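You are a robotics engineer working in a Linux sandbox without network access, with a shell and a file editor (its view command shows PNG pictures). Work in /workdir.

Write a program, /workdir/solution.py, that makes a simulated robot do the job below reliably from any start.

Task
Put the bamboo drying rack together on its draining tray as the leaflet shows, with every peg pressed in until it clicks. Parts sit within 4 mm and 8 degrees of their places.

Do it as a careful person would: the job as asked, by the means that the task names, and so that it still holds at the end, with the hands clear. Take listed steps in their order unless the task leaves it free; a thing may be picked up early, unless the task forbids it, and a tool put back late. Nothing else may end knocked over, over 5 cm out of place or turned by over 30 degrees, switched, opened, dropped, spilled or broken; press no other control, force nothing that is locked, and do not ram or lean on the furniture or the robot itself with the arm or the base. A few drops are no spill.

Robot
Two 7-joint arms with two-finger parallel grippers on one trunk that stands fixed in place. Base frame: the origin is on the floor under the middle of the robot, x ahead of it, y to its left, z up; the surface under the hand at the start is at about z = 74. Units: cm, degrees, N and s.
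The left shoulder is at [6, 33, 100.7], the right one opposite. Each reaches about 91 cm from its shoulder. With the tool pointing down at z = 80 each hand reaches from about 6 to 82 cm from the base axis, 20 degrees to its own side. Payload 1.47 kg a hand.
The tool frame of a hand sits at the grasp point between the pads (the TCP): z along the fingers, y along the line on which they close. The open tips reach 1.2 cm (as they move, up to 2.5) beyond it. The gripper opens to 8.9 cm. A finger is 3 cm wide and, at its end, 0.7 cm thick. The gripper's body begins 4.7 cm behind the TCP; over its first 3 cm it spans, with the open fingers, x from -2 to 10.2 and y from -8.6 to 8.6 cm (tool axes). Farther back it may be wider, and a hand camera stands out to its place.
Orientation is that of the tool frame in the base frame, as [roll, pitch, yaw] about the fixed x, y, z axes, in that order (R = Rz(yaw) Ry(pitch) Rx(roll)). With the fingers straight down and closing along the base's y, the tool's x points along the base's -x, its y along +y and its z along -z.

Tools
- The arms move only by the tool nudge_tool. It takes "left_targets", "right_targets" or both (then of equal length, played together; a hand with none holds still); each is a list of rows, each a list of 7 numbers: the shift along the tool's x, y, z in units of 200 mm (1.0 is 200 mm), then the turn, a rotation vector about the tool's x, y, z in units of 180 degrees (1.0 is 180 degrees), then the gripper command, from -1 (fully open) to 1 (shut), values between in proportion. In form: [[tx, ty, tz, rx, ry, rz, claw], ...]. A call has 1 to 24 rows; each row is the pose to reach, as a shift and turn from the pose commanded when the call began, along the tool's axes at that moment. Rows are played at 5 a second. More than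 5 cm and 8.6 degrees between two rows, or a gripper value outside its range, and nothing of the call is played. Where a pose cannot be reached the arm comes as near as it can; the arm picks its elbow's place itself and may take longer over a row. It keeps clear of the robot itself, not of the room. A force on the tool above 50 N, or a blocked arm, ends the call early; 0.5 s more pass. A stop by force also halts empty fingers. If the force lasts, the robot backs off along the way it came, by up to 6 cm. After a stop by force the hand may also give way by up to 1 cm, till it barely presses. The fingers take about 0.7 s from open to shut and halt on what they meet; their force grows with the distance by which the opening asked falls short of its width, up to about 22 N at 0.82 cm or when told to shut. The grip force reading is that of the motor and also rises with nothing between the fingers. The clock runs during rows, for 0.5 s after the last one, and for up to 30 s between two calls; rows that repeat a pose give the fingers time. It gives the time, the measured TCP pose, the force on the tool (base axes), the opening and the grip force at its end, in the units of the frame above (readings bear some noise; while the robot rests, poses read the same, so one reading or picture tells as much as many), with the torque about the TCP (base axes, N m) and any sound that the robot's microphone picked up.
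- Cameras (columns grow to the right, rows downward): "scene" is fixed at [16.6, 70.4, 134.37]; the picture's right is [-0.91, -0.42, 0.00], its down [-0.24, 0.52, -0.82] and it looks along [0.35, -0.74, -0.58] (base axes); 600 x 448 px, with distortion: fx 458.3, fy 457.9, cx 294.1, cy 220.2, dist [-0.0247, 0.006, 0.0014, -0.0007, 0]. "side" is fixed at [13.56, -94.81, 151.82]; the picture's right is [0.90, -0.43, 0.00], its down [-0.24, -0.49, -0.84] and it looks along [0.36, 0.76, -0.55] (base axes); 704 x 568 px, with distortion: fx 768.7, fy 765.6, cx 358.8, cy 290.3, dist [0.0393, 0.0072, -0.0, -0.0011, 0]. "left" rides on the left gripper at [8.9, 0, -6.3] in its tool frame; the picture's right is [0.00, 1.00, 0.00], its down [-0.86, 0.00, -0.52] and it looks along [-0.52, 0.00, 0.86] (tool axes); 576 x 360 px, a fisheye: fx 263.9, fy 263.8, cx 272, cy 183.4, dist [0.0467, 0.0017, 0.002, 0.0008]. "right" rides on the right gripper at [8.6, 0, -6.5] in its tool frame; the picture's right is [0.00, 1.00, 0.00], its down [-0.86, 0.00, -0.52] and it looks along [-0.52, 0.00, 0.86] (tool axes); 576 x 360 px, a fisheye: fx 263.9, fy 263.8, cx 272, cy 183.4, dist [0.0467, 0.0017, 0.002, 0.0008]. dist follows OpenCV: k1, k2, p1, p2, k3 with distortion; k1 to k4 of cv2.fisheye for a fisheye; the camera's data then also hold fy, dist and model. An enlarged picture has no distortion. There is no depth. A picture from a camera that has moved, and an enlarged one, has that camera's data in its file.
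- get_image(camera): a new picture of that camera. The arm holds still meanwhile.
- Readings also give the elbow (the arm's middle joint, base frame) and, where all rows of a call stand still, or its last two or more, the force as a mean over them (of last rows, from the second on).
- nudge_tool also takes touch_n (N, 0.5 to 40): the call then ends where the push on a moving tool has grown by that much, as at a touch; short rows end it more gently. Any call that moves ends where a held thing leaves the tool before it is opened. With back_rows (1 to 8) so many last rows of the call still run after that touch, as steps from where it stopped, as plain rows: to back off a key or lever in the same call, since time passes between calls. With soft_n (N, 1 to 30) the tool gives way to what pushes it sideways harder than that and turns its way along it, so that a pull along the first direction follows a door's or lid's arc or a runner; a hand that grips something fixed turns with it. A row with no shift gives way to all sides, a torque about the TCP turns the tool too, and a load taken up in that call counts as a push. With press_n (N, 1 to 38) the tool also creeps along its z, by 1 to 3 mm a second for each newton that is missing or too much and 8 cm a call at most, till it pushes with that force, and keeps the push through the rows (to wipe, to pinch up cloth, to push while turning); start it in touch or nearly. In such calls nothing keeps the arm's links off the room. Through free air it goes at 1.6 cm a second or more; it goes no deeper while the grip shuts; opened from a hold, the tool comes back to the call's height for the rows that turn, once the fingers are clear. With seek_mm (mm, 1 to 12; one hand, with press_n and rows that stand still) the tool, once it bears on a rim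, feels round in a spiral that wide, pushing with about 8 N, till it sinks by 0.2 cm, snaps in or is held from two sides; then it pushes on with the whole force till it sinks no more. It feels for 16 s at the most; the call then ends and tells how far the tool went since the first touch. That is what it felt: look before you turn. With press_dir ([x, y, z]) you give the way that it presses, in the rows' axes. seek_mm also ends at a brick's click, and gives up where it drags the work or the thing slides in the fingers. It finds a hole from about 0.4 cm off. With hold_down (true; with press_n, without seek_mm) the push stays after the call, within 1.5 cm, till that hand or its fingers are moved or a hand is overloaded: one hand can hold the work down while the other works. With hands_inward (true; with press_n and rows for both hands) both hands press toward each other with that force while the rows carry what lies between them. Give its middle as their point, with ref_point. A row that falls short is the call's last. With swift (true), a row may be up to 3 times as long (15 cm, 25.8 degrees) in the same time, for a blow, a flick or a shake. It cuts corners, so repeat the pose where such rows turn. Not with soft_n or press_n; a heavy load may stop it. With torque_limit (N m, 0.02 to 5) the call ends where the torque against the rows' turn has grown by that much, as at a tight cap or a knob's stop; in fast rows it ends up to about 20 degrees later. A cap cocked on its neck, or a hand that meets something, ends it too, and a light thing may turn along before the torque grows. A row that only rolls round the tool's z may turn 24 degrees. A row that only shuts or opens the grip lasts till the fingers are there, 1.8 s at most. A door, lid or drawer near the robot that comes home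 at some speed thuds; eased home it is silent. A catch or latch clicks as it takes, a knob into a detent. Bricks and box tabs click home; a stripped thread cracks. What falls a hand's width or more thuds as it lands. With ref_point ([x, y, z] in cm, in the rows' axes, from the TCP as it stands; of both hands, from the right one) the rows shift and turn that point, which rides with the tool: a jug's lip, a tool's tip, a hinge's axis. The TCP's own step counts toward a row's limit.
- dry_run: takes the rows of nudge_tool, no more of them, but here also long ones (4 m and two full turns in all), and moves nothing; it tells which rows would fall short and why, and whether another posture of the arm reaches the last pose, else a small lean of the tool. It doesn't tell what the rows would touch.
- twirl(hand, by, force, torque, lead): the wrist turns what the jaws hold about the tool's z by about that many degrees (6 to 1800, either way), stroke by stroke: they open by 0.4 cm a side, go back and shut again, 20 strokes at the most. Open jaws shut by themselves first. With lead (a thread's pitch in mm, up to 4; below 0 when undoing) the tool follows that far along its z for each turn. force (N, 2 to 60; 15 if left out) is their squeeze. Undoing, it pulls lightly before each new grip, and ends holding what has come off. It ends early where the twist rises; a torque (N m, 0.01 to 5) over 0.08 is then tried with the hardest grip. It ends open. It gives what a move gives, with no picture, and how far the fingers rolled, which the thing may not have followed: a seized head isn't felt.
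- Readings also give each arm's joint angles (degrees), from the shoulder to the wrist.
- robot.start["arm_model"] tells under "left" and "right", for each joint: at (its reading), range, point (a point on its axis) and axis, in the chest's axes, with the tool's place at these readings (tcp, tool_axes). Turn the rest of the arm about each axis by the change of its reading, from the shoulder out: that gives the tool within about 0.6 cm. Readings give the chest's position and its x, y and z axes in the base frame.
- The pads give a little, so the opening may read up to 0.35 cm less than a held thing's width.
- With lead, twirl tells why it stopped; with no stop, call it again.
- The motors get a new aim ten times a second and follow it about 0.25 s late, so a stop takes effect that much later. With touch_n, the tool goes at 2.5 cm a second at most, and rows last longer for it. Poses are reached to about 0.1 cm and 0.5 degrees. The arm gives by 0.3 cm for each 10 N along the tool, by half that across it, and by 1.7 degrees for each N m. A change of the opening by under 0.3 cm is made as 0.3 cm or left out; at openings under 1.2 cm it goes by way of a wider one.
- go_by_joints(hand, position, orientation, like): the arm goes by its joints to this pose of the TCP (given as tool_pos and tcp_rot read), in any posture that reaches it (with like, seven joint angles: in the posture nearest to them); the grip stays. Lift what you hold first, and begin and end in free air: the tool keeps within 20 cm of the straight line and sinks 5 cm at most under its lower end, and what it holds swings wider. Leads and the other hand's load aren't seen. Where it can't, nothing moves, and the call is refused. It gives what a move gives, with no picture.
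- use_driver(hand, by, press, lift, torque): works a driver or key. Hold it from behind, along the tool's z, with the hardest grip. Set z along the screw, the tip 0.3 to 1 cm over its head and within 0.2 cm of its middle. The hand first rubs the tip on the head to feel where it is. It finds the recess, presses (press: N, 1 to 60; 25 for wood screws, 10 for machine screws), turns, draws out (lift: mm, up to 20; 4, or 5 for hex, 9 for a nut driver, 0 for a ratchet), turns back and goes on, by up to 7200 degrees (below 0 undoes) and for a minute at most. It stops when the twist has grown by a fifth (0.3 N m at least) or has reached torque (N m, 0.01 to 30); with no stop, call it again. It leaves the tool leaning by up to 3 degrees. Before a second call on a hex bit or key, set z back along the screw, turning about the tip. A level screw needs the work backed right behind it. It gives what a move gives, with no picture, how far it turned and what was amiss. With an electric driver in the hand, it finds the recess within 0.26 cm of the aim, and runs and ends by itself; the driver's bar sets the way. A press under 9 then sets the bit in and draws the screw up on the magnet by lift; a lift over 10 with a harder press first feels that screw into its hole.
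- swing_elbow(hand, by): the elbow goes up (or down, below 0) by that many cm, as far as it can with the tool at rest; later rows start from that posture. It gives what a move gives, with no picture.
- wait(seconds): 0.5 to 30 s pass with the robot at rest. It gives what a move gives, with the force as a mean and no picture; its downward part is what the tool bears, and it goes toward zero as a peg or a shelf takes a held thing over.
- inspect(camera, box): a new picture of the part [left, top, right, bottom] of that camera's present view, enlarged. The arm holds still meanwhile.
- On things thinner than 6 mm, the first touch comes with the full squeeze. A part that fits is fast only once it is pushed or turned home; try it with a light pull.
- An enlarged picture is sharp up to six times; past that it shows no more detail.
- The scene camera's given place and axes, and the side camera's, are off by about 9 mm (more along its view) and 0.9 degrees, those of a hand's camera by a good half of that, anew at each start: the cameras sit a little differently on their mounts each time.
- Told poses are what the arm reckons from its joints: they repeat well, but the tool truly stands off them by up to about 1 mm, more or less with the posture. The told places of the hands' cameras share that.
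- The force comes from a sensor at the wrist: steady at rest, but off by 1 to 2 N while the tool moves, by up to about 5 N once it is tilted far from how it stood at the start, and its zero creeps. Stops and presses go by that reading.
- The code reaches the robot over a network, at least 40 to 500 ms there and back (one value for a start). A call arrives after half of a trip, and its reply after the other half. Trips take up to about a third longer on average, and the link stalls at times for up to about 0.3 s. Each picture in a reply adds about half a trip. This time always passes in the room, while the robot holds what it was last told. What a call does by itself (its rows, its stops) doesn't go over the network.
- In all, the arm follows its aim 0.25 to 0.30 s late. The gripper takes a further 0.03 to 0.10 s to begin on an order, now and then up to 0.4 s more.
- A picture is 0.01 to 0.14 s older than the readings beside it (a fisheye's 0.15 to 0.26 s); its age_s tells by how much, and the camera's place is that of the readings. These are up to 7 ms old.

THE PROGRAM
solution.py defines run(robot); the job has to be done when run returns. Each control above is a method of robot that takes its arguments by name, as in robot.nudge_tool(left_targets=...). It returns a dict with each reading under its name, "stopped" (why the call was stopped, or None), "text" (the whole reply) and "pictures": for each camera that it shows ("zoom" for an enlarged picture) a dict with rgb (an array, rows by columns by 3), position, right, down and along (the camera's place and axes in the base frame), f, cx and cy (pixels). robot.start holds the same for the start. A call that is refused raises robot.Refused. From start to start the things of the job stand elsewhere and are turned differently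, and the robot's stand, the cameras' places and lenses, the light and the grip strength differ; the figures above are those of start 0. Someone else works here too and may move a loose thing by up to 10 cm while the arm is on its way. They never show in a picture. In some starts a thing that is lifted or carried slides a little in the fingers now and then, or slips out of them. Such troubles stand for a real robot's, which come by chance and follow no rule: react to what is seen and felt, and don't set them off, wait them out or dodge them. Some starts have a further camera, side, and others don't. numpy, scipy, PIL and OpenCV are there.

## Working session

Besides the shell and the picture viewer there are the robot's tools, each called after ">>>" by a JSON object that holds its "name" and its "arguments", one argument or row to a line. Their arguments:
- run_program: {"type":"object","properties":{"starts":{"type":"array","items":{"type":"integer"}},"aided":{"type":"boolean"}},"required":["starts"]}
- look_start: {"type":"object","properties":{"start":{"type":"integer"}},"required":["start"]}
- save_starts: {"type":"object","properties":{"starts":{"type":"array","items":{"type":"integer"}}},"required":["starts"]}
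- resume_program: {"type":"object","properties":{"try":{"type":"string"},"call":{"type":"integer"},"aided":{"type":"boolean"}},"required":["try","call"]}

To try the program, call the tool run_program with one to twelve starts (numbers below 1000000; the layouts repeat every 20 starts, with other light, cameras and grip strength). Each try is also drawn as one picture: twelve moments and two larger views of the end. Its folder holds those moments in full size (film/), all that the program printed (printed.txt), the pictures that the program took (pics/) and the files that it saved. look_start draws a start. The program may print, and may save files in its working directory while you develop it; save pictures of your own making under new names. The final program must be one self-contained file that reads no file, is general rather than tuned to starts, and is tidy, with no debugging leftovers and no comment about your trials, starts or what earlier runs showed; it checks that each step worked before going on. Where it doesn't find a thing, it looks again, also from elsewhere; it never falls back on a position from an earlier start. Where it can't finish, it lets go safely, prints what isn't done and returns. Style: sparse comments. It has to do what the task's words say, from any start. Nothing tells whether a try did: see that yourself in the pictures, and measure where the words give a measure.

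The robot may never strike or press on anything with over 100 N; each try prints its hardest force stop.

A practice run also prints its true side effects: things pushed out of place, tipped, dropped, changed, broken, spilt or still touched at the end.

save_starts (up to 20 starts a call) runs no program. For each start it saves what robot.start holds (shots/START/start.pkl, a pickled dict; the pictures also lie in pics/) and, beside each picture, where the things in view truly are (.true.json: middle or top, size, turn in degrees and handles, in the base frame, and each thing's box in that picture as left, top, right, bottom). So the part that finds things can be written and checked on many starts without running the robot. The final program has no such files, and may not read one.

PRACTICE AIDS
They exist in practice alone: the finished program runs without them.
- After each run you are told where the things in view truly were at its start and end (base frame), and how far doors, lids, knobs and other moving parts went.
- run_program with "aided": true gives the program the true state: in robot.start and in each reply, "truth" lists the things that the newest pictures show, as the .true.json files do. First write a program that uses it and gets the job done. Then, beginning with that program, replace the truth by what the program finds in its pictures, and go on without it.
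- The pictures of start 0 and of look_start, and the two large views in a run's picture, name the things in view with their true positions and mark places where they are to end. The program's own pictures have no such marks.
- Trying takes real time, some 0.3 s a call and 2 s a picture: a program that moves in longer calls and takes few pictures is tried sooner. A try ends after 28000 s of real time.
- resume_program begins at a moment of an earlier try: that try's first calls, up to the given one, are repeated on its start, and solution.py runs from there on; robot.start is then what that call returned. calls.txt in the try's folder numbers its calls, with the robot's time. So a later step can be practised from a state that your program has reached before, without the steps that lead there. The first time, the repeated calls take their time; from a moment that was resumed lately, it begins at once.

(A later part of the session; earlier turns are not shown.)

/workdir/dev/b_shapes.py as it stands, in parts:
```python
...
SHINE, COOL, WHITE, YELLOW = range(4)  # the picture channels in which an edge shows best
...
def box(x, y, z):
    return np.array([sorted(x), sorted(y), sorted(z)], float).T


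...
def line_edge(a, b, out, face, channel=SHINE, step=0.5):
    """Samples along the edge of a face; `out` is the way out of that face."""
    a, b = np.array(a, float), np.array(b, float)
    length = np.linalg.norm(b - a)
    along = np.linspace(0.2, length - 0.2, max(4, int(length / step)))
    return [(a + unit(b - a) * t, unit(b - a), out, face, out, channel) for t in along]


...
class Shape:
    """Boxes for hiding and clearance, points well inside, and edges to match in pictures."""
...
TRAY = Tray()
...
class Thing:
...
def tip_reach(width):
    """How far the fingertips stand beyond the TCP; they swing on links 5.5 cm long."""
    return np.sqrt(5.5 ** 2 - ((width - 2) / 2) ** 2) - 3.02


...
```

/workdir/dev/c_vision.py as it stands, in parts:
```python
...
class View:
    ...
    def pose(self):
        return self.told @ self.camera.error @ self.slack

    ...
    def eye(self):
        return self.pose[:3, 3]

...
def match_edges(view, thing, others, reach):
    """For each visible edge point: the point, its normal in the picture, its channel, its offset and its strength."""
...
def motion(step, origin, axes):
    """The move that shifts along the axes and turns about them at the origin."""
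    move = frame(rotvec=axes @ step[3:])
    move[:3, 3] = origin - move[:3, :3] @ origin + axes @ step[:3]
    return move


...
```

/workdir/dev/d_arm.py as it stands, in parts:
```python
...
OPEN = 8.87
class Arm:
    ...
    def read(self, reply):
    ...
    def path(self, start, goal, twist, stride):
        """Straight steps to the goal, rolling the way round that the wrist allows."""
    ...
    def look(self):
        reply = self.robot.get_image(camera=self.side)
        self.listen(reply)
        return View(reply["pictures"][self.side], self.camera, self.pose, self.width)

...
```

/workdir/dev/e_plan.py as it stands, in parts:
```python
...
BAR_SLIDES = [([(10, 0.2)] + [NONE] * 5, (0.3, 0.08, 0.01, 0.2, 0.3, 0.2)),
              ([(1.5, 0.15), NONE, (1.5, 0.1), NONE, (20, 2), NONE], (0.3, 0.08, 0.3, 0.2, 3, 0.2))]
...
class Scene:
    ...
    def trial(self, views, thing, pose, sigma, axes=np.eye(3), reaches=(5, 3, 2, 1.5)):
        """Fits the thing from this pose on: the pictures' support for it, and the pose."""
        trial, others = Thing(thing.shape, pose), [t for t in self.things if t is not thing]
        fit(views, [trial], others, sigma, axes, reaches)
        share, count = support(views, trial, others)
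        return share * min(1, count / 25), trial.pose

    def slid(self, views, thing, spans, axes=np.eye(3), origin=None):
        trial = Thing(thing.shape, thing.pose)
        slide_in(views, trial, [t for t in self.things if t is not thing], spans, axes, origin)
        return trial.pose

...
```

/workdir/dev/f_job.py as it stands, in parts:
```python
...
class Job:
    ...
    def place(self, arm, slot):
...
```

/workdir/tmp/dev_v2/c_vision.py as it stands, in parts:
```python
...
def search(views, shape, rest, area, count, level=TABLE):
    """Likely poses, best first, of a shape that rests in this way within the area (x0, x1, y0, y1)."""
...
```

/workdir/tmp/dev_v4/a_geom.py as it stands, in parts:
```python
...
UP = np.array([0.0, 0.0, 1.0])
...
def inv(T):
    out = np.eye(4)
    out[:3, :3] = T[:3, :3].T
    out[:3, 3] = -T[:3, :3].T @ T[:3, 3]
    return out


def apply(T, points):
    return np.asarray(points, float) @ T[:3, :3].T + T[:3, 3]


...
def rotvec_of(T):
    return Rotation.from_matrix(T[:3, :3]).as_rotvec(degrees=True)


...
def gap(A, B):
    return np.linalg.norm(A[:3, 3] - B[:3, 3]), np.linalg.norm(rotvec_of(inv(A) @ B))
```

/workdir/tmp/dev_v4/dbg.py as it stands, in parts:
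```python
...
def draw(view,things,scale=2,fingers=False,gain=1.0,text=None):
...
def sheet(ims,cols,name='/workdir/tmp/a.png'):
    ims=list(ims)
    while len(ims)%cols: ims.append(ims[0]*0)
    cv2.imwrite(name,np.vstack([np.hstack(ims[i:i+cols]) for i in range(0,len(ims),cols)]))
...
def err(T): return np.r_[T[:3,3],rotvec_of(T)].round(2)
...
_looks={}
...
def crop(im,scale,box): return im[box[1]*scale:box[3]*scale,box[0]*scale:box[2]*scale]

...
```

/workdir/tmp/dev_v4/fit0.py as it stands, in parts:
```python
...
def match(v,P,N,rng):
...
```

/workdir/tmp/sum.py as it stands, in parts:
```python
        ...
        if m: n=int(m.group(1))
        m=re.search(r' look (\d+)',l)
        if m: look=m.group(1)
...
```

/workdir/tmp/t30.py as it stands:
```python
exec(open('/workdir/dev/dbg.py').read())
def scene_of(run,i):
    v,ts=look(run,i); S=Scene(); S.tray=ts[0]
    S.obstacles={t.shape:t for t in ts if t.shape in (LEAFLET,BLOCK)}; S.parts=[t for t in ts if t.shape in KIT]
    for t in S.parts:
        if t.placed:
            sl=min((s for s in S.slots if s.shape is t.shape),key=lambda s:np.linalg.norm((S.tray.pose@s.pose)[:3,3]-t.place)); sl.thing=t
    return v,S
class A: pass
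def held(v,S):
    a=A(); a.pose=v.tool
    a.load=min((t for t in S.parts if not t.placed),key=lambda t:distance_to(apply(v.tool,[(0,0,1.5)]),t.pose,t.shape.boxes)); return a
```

View /workdir/tmp/a.png

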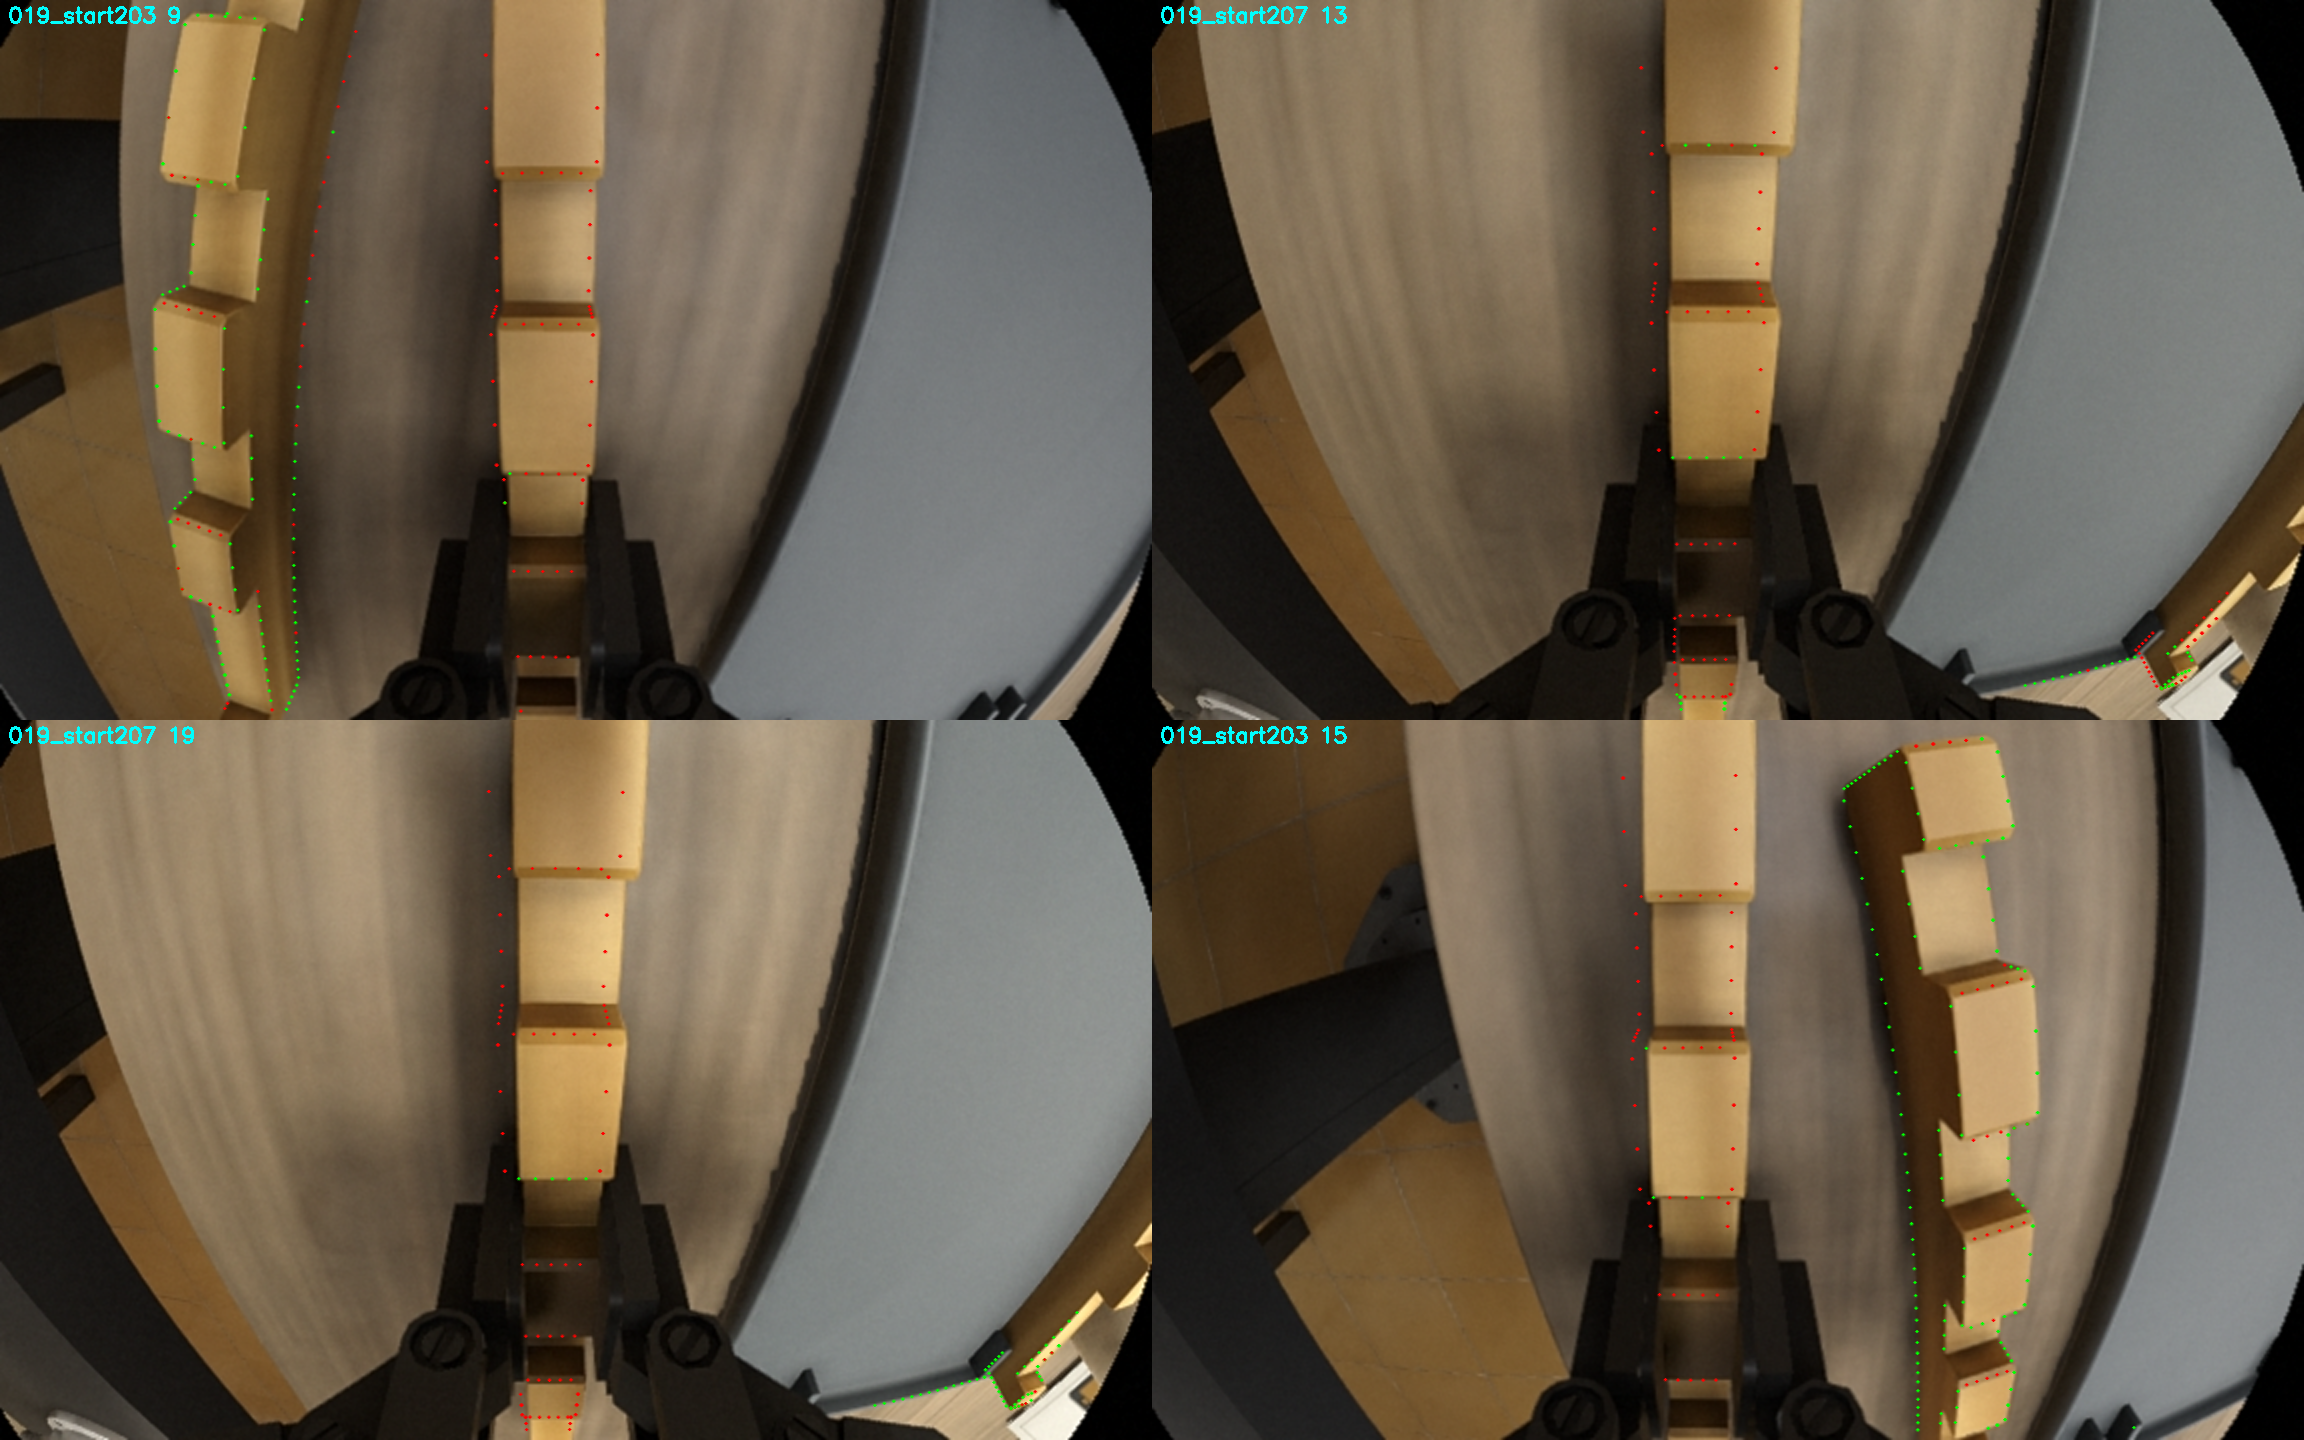

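```bash
cd /workdir; export OMP_NUM_THREADS=1; rm tmp/a.png; python - <<'E'
exec(open('/workdir/tmp/t30.py').read())
ims=[]
for run,i in (('019_start207',1),('019_start204',1)):
    v,ts=look(run,i); v.camera.error=look(run,8)[0].camera.error if _looks[run][8]['side']=='right' else _looks[run][3]['error']; print(_looks[run][i]['width'], err(v.camera.error))
    a=draw(v,[],3,fingers=True,gain=1.8); b=draw(v,[],3,gain=1.8)
    ims+= [crop(b,3,(60,200,260,360)),crop(a,3,(300,200,500,360))]
sheet(ims,2)
E
```

```text
8.88 [-0.21  0.29  0.69 -0.52  0.02 -0.21]
8.87 [-0.06  0.23  0.16  0.08 -0.07  0.3 ]
```

View /workdir/tmp/a.png

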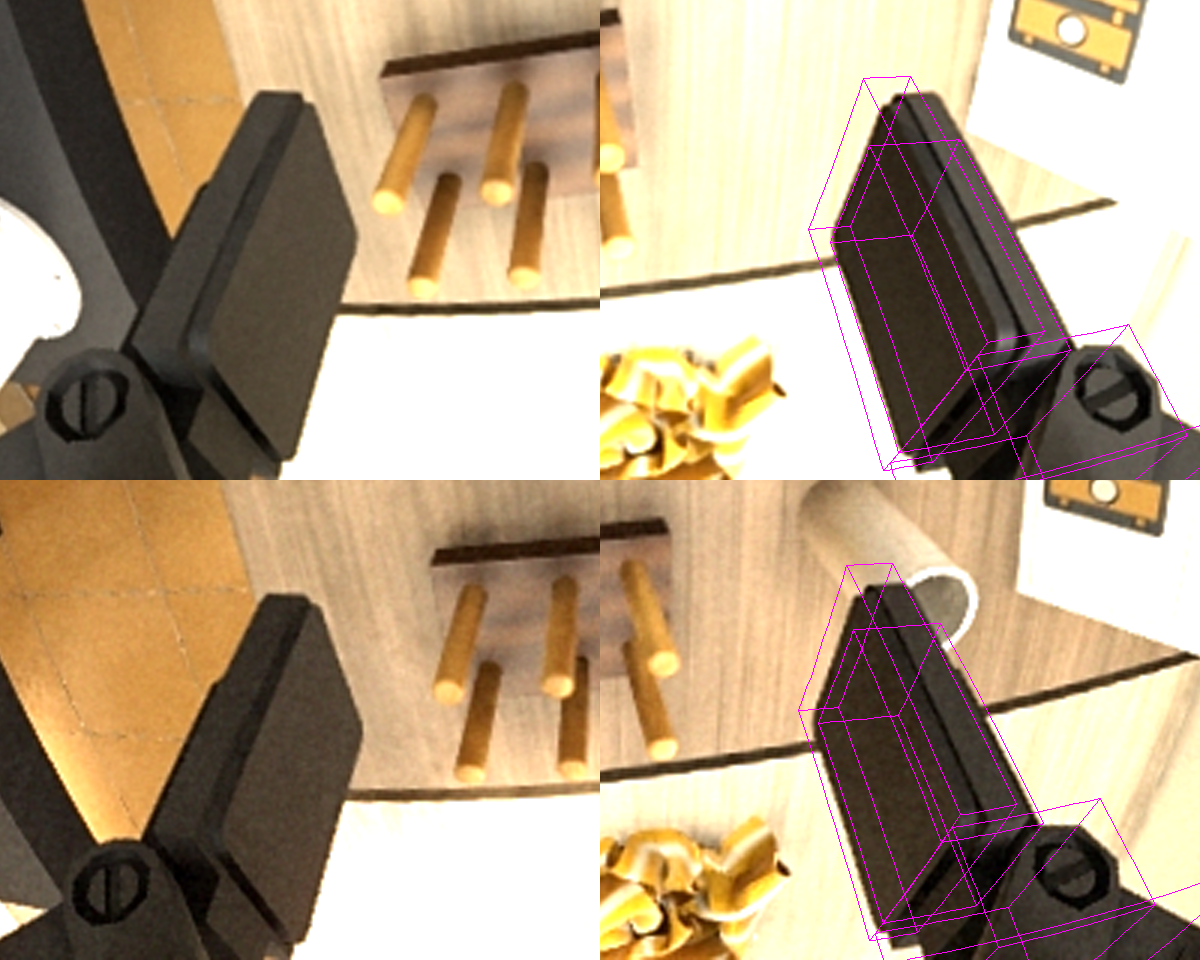

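```bash
cd /workdir; export OMP_NUM_THREADS=1; cat > tmp/f1.py <<'E'
exec(open('/workdir/tmp/t30.py').read())
import copy,re
def pads(a,b):
    w,e=OPEN/2,tip_reach(OPEN); E=[]
    for k in (-1,1):
        E+=line_edge((-1.3,k*w,e-a),(1.3,k*w,e-a),(0,0,-1),(0,-k,0),WHITE,.15)+line_edge((-b,k*w,e-3.3),(-b,k*w,e-.3),(1,0,0),(0,-k,0),WHITE,.15)
    return Shape('pads',(0,0,0),[box((0,0),(0,0),(0,0))],E)
def bare(v):
    v=copy.copy(v); v.slack=np.eye(4); v.fingers=v.fingers[:0]; return v
runs=sorted({r.split('start')[1]:r for r in sorted(os.listdir('runs')) if r>='013' and os.path.exists(f'runs/{r}/looks.pkl')}.values())
def survey(run):
    look(run,0); L=_looks[run]; out={}
    for side in ('right','left'):
        idx=[i for i,l in enumerate(L[:8]) if l['side']==side]; V=[look(run,i)[0] for i in idx]
        later=[l for l in L[idx[-1]+1:] if l['side']==side]
        for v in V: v.camera=V[0].camera
        V[0].camera.error=(later[0] if later else L[idx[-1]])['error'].copy(); out[side]=V
    return out, Thing(TRAY,L[8]['things'][0][1].copy())
if __name__=='__main__' and len(sys.argv)>1:
  P=pads(float(sys.argv[1]),float(sys.argv[2])); allr=[]
  for run in runs:
    S,tray=survey(run); row=[]
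    for side,V in S.items():
        offs=[]
        for v in V:
            v=bare(v); pts,n,ch,off,w=match_edges(v,Thing(P,v.tool),[],8); loc=apply(inv(v.tool),pts)
            g=(loc[:,1]>0)*2+(loc[:,0]<-1.2)
            offs.append([np.median(off[(g==j)&(w>.5)]) if ((g==j)&(w>.5)).sum()>5 else np.nan for j in range(4)])
        row.append(np.nanmedian(offs,0)); allr.append(row[-1])
    E=np.array([[float(x) for x in m] for m in re.findall(r'pressed True.*\n.*\n\s+ended \[(.*?), (.*?)\]',open(f'runs/{run}/log.txt').read())]).reshape(-1,2)
    print(run,row[0].round(1),row[1].round(1),'E',E.mean(0).round(2) if len(E) else '',len(E)); _looks.clear()
  print(np.nanmean(allr,0),np.nanstd(allr,0))
E
python tmp/f1.py 0.15 1.4 2>&1 | grep -v -i warn
```

```text
014_start111 [-0.7 -3.5  3.4  2.7] [ 4.3 -0.2 -0.5 -2.2] E  0
014_start112 [-0.3 -2.2  2.2  0.5] [ 1.6 -0.2  0.3 -1. ] E  0
015_start100 [ 0.2 -2.5  2.   0.3] [-0.2 -1.8  2.4  1. ] E [ 0.02 -0.11] 8
015_start118 [-0.1 -3.6  3.8  1.2] [ 0.3 -0.   0.7 -0.9] E [-0.04  0.01] 8
017_start108 [ 0.7 -1.6  2.1  0.4] [ 0.9 -1.3  3.   0.9] E  0
018_start102 [-0.  -2.6  3.4  1.9] [-0.6 -2.3  1.3  1.2] E  0
018_start104 [ 0.4 -2.7  2.8  1.3] [ 0.1 -2.6  0.9 -0. ] E  0
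018_start109 [ 0.6 -0.8  1.   0.5] [ 1.5 -1.4  2.7  0.3] E  0
018_start115 [5.1 0.8 6.  1.9] [ 0.8 -0.9  1.7 -0.3] E  0
019_start200 [-0.4 -1.2  1.6 -0. ] [ 1.6  0.1  0.7 -1. ] E [ 0.01 -0.02] 8
019_start201 [ 1.3 -1.   2.   0.3] [ 2.3 -1.1  3.6  3.3] E [ 0.01 -0.04] 8
019_start202 [-0.8 -1.8  1.   1.1] [ 1.6 -0.5  1.3 -0.7] E [0.   0.05] 8
019_start203 [ 0.4 -1.4  2.5  0.3] [ 2.1 -0.3  2.  -0.3] E [-0.05 -0.05] 8
019_start204 [ 1.2 -2.5  2.8  0.8] [ 0.1 -2.1  1.5 -0.1] E [ 0.02 -0.03] 8
019_start205 [ 1.7 -1.6  2.5 -0.8] [-0.8 -2.2  1.5  0.5] E [0.17 0.  ] 8
019_start206 [-0.5 -2.   2.8  0.2] [ 0.5 -0.9  1.4  0.2] E [ 0.01 -0.01] 8
019_start207 [-1.1 -1.2  3.7  4.1] [ 2.1 -0.6  4.1  1.4] E [0.18 0.04] 8
019_start208 [-0.9 -2.4  2.   1.2] [ 2.   0.7 -0.7 -2.1] E [-0.04 -0.07] 8
019_start209 [ 1.8 -0.7  2.5 -0.2] [ 1.1 -1.5  2.2  0.3] E [ 0.01 -0.04] 8
[ 0.786 -1.413  2.118  0.479] [1.335 1.047 1.28  1.259]
```

```bash
cd /workdir; export OMP_NUM_THREADS=1; cat > tmp/h1.py <<'E'
exec(open('/workdir/tmp/t30.py').read())
import re
for run in sys.argv[1:]:
    idx=[]; cur=None
    for l in open(f'runs/{run}/log.txt'):
        m=re.search(r' look (\d+)',l)
        if m: cur=int(m.group(1))
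        m=re.match(r'\s+held (rail|slat|shelf)',l)
        if m and 'loose' not in l: idx.append(cur)
    out=[]
    for i in idx:
        v,S=scene_of(run,i); a=held(v,S); t=a.load; ax=a.pose[:3,:3]
        s0,p0=S.trial([v],t,t.pose,(0.08,0.08,0.01,0.2,0.3,0.2),ax)
        s1,p1=S.trial([v],t,t.pose,(0.08,0.12,0.01,0.2,0.3,0.5),ax,reaches=(12,8,5,3,2,1.5))
        d=np.r_[(p1[:3,3]-t.place)@ax,rotvec_of(p1@inv(t.pose))@ax]
        out.append(f'{t.shape.name[:2]}{s0:.2f}>{s1:.2f}'.replace('0.','.')+(f'({d[0]:.2f},{d[1]:.2f},{d[5]:.1f})'.replace('0.','.') if abs(s1-s0)>.05 else ''))
    print(run[-3:],' '.join(out),flush=True); _looks.clear()
E
python tmp/h1.py 019_start20{0,1,2,3,4} > tmp/o1 & python tmp/h1.py 019_start20{5,6,7,8,9} > tmp/o2; wait; cat tmp/o1 tmp/o2
```

```text
200 ra.77>.77 ra.79>.78 ra.79>.79 ra.76>.76 sl.98>.98 sl.87>.87 sl.99>.99 sl.93>.93 sl.99>.99 sl.89>.89 sl.98>.97 sl.86>.86 sh.96>.96 sh.80>.80
201 ra.68>.70 ra.70>.69 ra.67>.70 ra.70>.72 sl.87>.87 sl.94>.94 sl.80>.81 sl.92>.92 sl.89>.92 sl.90>.90 sl.94>.94 sl.84>.83 sh.81>.82 sh.86>.86
202 ra.83>.83 ra.71>.71 ra.82>.83 ra.73>.78(-.01,.08,.5) sl.99>.99 sl.94>.94 sl.92>.92 sl.99>.99 sl.90>.90 sl.95>.95 sl.70>.66 sl.98>.98 sl.81>.83 sh.97>.97 sh.72>.74
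203 ra.80>.80 ra.78>.78 ra.80>.78 ra.70>.70 ra.71>.72 sl.87>.87 sl.87>.87 sl.80>.69(-.06,.06,.0) sl.87>.87 sl.96>.96 sl.88>.88 sl.92>.91 sl.89>.89 sh.81>.81 sh.77>.77
204 ra.83>.83 ra.87>.87 ra.79>.79 ra.82>.82 sl1.00>1.00 sl.98>.98 sl.98>.98 sl.93>.93 sl1.00>1.00 sl.96>.96 sl1.00>.99 sl.98>.98 sh1.00>1.00 sh.99>.99
205 ra.84>.83 ra.78>.79 ra.88>.87 ra.74>.75 sl.93>.93 sl.92>.92 sl1.00>1.00 sl.90>.90 sl.97>.96 sl.99>.99 sl.90>.90 sl1.00>1.00 sl.85>.85 sh.91>.91 sh.81>.81
206 ra.85>.85 ra.78>.79 ra.77>.74 ra.72>.72 sl1.00>1.00 sl.91>.91 sl.98>.98 sl.69>.69 sl.99>.99 sl.88>.88 sl.99>.99 sl.92>.92 sh.93>.93 sh.91>.91
207 ra.82>.82 ra.71>.75 ra.24>.67(-.03,.15,.6) ra.67>.68 ra.74>.74 sl.97>.97 sl.81>.81 sl1.00>1.00 sl.90>.90 sl.98>.98 sl.90>.90 sl.99>.99 sl.89>.89 sh.89>.89 sh.93>.93 sh.90>.90 sh.88>.88
208 ra.88>.88 ra.90>.90 ra.80>.80 ra.74>.75 sl.95>.95 sl.86>.86 sl.98>.98 sl.90>.90 sl.98>.98 sl.78>.78 sl.89>.90 sl.90>.90 sl.83>.86 sh1.00>1.00 sh.91>.90
209 ra.79>.78 ra.82>.84 ra.74>.74 ra.70>.69 sl.89>.89 sl.83>.81 sl.90>.90 sl.82>.82 sl.93>.93 sl.92>.94 sl.95>.95 sl.97>.98 sh.99>.99 sh.89>.90
```

```bash
cd /workdir; export OMP_NUM_THREADS=1; cat > tmp/h2.py <<'E'
exec(open('/workdir/tmp/t30.py').read())
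import re
rng=np.random.default_rng(1)
for run in sys.argv[1:]:
    idx=[]; cur=None
    for l in open(f'runs/{run}/log.txt'):
        m=re.search(r' look (\d+)',l)
        if m: cur=int(m.group(1))
        m=re.match(r'\s+held (rail|slat|shelf)',l)
        if m and 'loose' not in l: idx.append(cur)
    out=[]; seen=collections.Counter()
    for i in idx:
        v,S=scene_of(run,i); a=held(v,S); t=a.load; ax=a.pose[:3,:3]
        if gap(t.pose,S.tray.pose)[0]>14 or t.place[2]<77.5: continue
        seen[t.shape]+=1
        if seen[t.shape]>2: continue
        R=(12,8,5,3,2,1.5); SG=(0.08,0.12,0.01,0.2,0.3,0.5)
        _,true=S.trial([v],t,t.pose,SG,ax,R); pads=apply(a.pose,UP)
        for dx,dz,dp in ((0,0,0),(0,.5,0),(.5,0,0),(0,.2,5),(0,.6,-8)):
            t.pose=motion(np.array([dx,0,dz,0,dp,0.]),pads,true[:3,:3])@true
            s0,p0=S.trial([v],t,t.pose,SG,ax,R); bx=t.pose[:3,:3]
            spans,sigma=BAR_SLIDES[1]
            s1,p1=S.trial([v],t,S.slid([v],t,spans,bx,pads),sigma,bx)
            e=lambda p:np.abs(apply(inv(true)@p,np.array([(-.4,0,0),(.4,0,0)])*t.shape.size)-np.array([(-.4,0,0),(.4,0,0)])*t.shape.size).max()
            print(run[-3:],t.shape.name,dx,dz,dp,round(s0,2),round(s1,2),round(e(p0),2),round(e(p1),2),flush=True)
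    _looks.clear()
E
python tmp/h2.py 019_start20{0,1,2,3,4} > tmp/o1 & python tmp/h2.py 019_start20{5,6,7,8,9} > tmp/o2; wait; cat tmp/o1 tmp/o2 | python -c "
import sys,collections,numpy as np
D=collections.defaultdict(list)
for l in sys.stdin:
    w=l.split(); D[tuple(w[1:5])].append([float(x) for x in w[5:]])
for k,v in sorted(D.items()):
    v=np.array(v); g=v[:,1]-v[:,0]; print(k,len(v),'s0 %.2f-%.2f'%(v[:,0].min(),v[:,0].max()),'gain',np.percentile(g,[0,25,50,75,100]).round(2),'e0',np.median(v[:,2]),'e1',np.percentile(v[:,3],[25,50,75,100]).round(2))
"
```

```text
('rail', '0', '0', '0') 20 s0 0.70-0.90 gain [-0.41 -0.04 -0.01  0.04  0.1 ] e0 0.01 e1 [0.21 0.47 0.97 2.09]
('rail', '0', '0.2', '5') 20 s0 0.30-0.70 gain [0.01 0.17 0.21 0.3  0.45] e0 1.09 e1 [0.12 0.3  0.89 2.07]
('rail', '0', '0.5', '0') 20 s0 0.32-0.77 gain [-0.11  0.13  0.28  0.31  0.44] e0 0.535 e1 [0.24 0.8  1.09 3.84]
('rail', '0', '0.6', '-8') 20 s0 0.23-0.77 gain [-0.29  0.07  0.17  0.46  0.62] e0 2.04 e1 [0.24 0.72 1.05 3.96]
('rail', '0.5', '0', '0') 20 s0 0.45-0.78 gain [-0.23  0.02  0.12  0.19  0.26] e0 0.395 e1 [0.29 0.77 1.17 2.09]
('shelf', '0', '0', '0') 10 s0 0.75-0.99 gain [-0.13  0.    0.    0.    0.04] e0 0.01 e1 [0.02 0.06 0.07 0.19]
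('shelf', '0', '0.2', '5') 10 s0 0.33-0.64 gain [0.16 0.31 0.34 0.43 0.51] e0 0.755 e1 [0.02 0.06 0.07 0.19]
('shelf', '0', '0.5', '0') 10 s0 0.26-0.63 gain [0.21 0.3  0.36 0.43 0.56] e0 0.505 e1 [0.02 0.05 0.07 0.19]
('shelf', '0', '0.6', '-8') 10 s0 0.22-0.56 gain [0.02 0.38 0.47 0.5  0.77] e0 1.52 e1 [0.04 0.06 0.14 5.04]
('shelf', '0.5', '0', '0') 10 s0 0.67-0.91 gain [-0.13  0.    0.04  0.11  0.32] e0 0.045000000000000005 e1 [0.02 0.06 0.08 0.19]
('slat', '0', '0', '0') 20 s0 0.70-0.98 gain [-0.09 -0.    0.    0.01  0.22] e0 0.01 e1 [0.01 0.04 0.11 0.28]
('slat', '0', '0.2', '5') 20 s0 0.29-0.70 gain [0.18 0.36 0.46 0.55 0.66] e0 0.79 e1 [0.01 0.04 0.11 0.28]
('slat', '0', '0.5', '0') 20 s0 0.38-0.69 gain [0.21 0.42 0.45 0.48 0.54] e0 0.5 e1 [0.01 0.04 0.11 0.28]
('slat', '0', '0.6', '-8') 20 s0 0.31-0.75 gain [0.16 0.27 0.31 0.4  0.56] e0 1.55 e1 [0.01 0.04 0.11 0.28]
('slat', '0.5', '0', '0') 20 s0 0.69-0.97 gain [-0.09  0.    0.    0.03  0.23] e0 0.02 e1 [0.01 0.04 0.11 0.28]
```

```bash
cd /workdir; export OMP_NUM_THREADS=1; cat > tmp/h3.py <<'E'
exec(open('/workdir/tmp/t30.py').read())
import re
ims=[]
for run in sys.argv[1:]:
    idx=[]; cur=None
    for l in open(f'runs/{run}/log.txt'):
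        m=re.search(r' look (\d+)',l)
        if m: cur=int(m.group(1))
        m=re.match(r'\s+held (rail)',l)
        if m and 'loose' not in l: idx.append(cur)
    for i in idx:
        v,S=scene_of(run,i); a=held(v,S); t=a.load; ax=a.pose[:3,:3]
        if t.place[2]<77.5: continue
        R=(12,8,5,3,2,1.5); SG=(0.08,0.12,0.01,0.2,0.3,0.5)
        s0,true=S.trial([v],t,t.pose,SG,ax,R); pads=apply(a.pose,UP); t.pose=true; bx=t.pose[:3,:3]
        spans,sigma=BAR_SLIDES[1]
        d=lambda p:np.r_[((p[:3,3]-true[:3,3])@bx)[[0,2]],(rotvec_of(p@inv(true))@bx)[1]].round(2)
        s2,p2=S.trial([v],t,true,sigma,bx); g=S.slid([v],t,spans,bx,pads); s1,p1=S.trial([v],t,g,sigma,bx)
        print(run[-3:],i,'cam x',apply(inv(true),v.eye).round(1)[[0,2]],round(s0,2),'free',round(s2,2),d(p2),'grid',d(g),round(s1,2),d(p1),flush=True)
        if len(ims)<4: ims.append(crop(draw(v,[t],3),3,(190,0,370,360)))
    _looks.clear()
sheet(ims,4)
E
python tmp/h3.py 019_start20{0,3,5,8}
```

```text
200 10 cam x [-7.  10.2] 0.78 free 0.82 [ 0.02  0.09 -1.17] grid [-0.   0.3  0. ] 0.8 [ 0.02  0.09 -1.12]
200 14 cam x [-8.9  8.6] 0.76 free 0.75 [-0.  -0.1  1. ] grid [-0.   0.1  0. ] 0.79 [ 0.    0.03 -0.42]
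203 16 cam x [-7.1  8.4] 0.78 free 0.78 [-0.01  0.09 -0.84] grid [ 0.2   0.28 -4.  ] 0.78 [ 0.15  0.34 -3.42]
203 20 cam x [-8.7  6.8] 0.72 free 0.86 [-0.09  0.08 -0.82] grid [1.05 0.5  0.  ] 0.31 [1.04 0.51 1.18]
205 10 cam x [8.6 8.1] 0.79 free 0.81 [ 0.02 -0.04 -0.44] grid [ 0.15 -0.    0.  ] 0.8 [ 0.01 -0.04 -0.42]
205 14 cam x [8.6 8.1] 0.75 free 0.76 [-0.    0.11  0.7 ] grid [-0.36  0.31  8.  ] 0.8 [-0.07  0.39  3.37]
208 10 cam x [-2.9 12.8] 0.9 free 0.91 [-0.01  0.04 -0.38] grid [-0.09  0.3   4.  ] 0.87 [-0.02  0.07  0.6 ]
208 14 cam x [-8.9  8.5] 0.75 free 0.74 [ 0.01  0.01 -0.22] grid [ 0.5  -0.09 -6.  ] 0.72 [ 0.05  0.19 -3.14]
```

View /workdir/tmp/a.png

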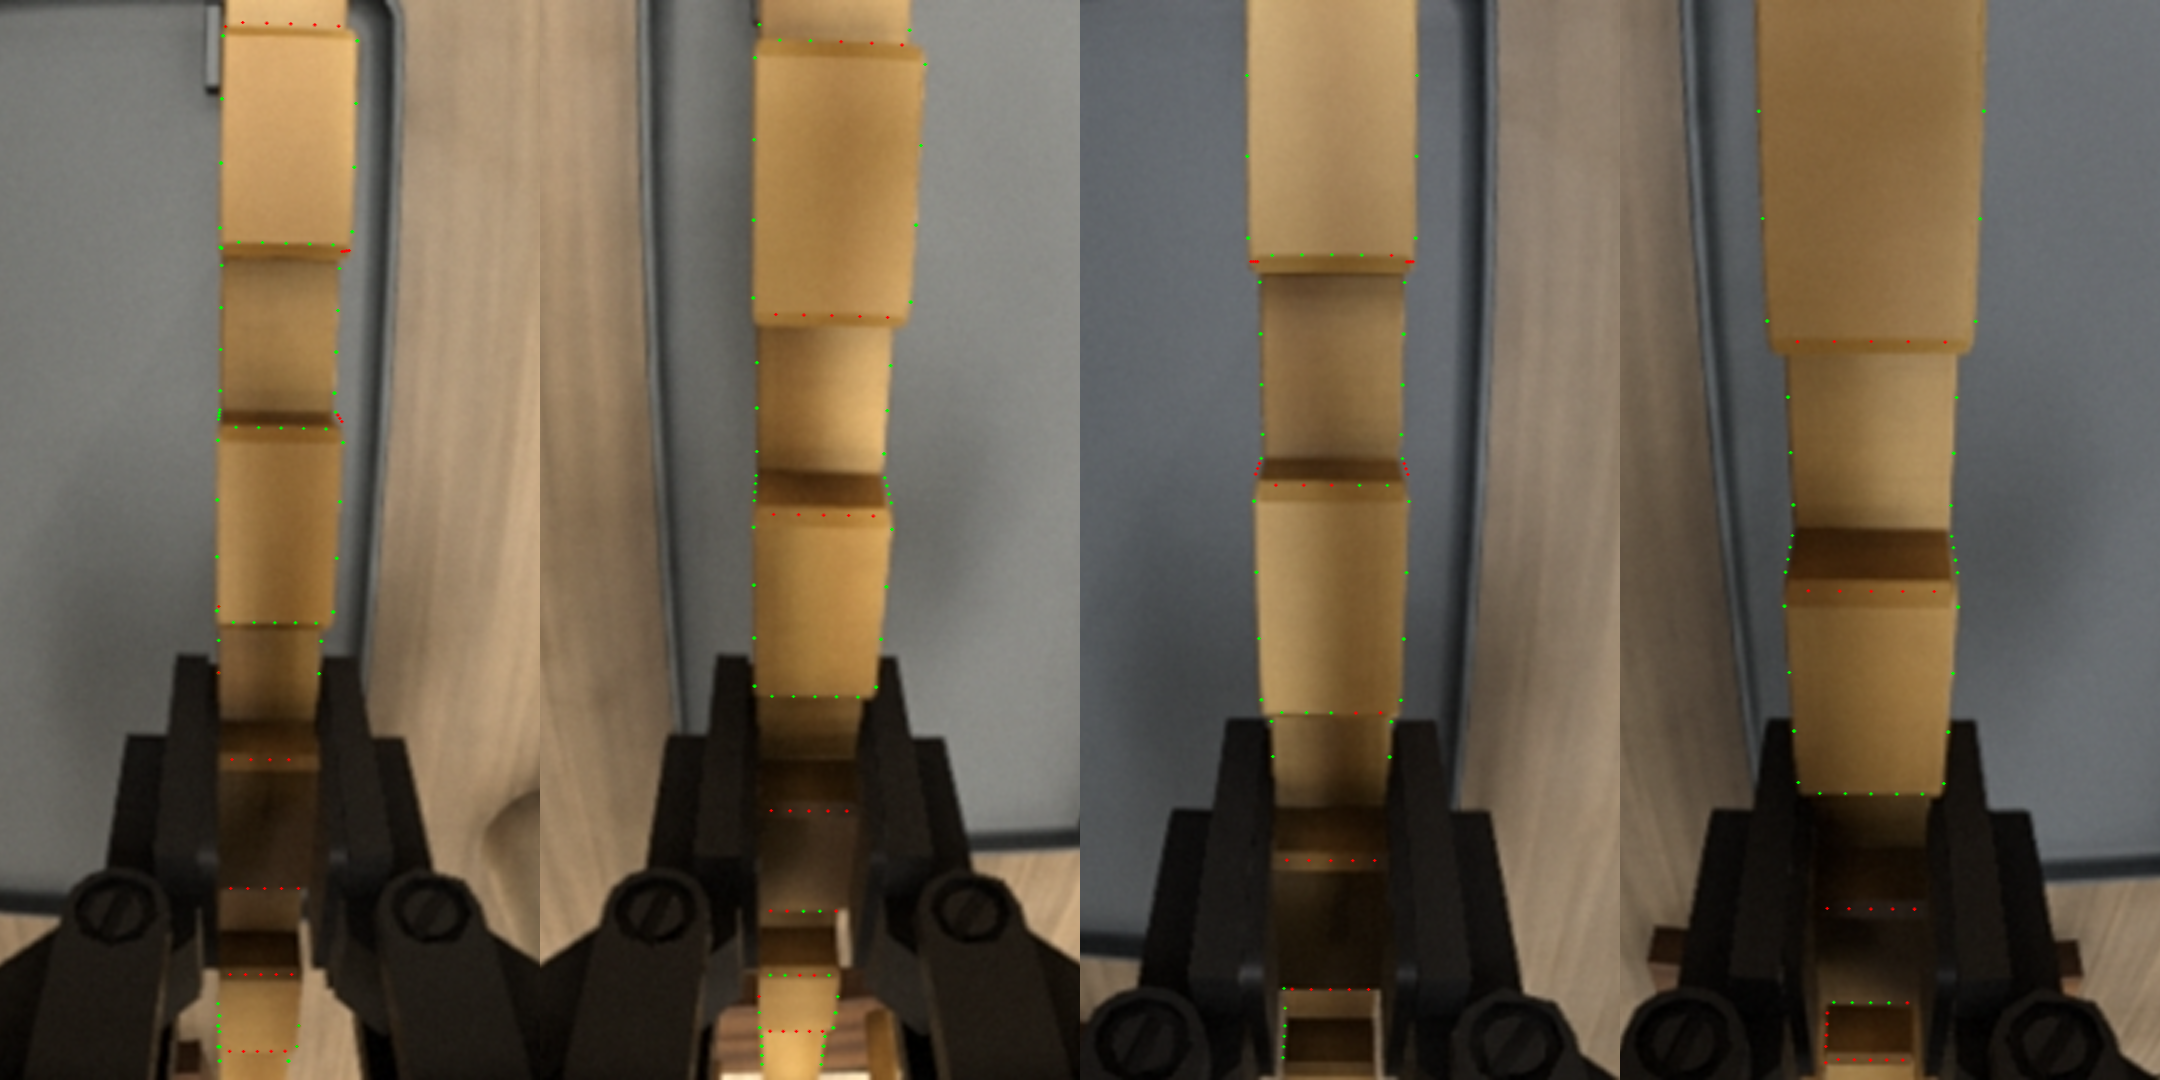

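```bash
cd /workdir && ls dev tmp | head -120 && wc -l dev/*.py && cat build.sh
```

```text
dev:
a_geom.py
arm0.py
b_shapes.py
base0.py
c_vision.py
d_arm.py
dbg.py
e_plan.py
f_job.py
fit0.py
x_survey.py
z_debug.py

tmp:
a.png
b.png
brief.py
c1.py
c2.py
c3.py
c4.py
c5.py
cal.py
cupexp.py
dev_v2
dev_v3a
dev_v3b
dev_v4
ed.py
f1.py
h1.py
h2.py
h3.py
left0.png
left1.png
mL.npy
miss.py
mounts.py
o1
o1.txt
o2
o2.txt
ortho.py
right0.png
right1.png
scene0.png
scene1.png
sheet.py
show.sh
sum.py
t1.py
t10.py
t11.py
t12.py
t13.py
t14.py
t2.py
t20.py
t21.py
t22.py
t23.py
t24.py
t25.py
t3.py
t30.py
t31.py
t32.py
t33.py
t34.py
t35.py
t36.py
t4.py
t5.py
t6.py
t7.py
t8.py
t9.py
trays.pkl
trays.py
v1.py
v2.py
v3.py
v4.py
y102.png
y104.png
    90 dev/a_geom.py
    56 dev/arm0.py
   258 dev/b_shapes.py
    23 dev/base0.py
   360 dev/c_vision.py
   135 dev/d_arm.py
   102 dev/dbg.py
   503 dev/e_plan.py
   506 dev/f_job.py
    39 dev/fit0.py
    20 dev/x_survey.py
    82 dev/z_debug.py
  2174 total
#!/bin/bash
cd /workdir; cat dev/[a-f]_*.py $@ > solution.py; python -c "import solution"
```

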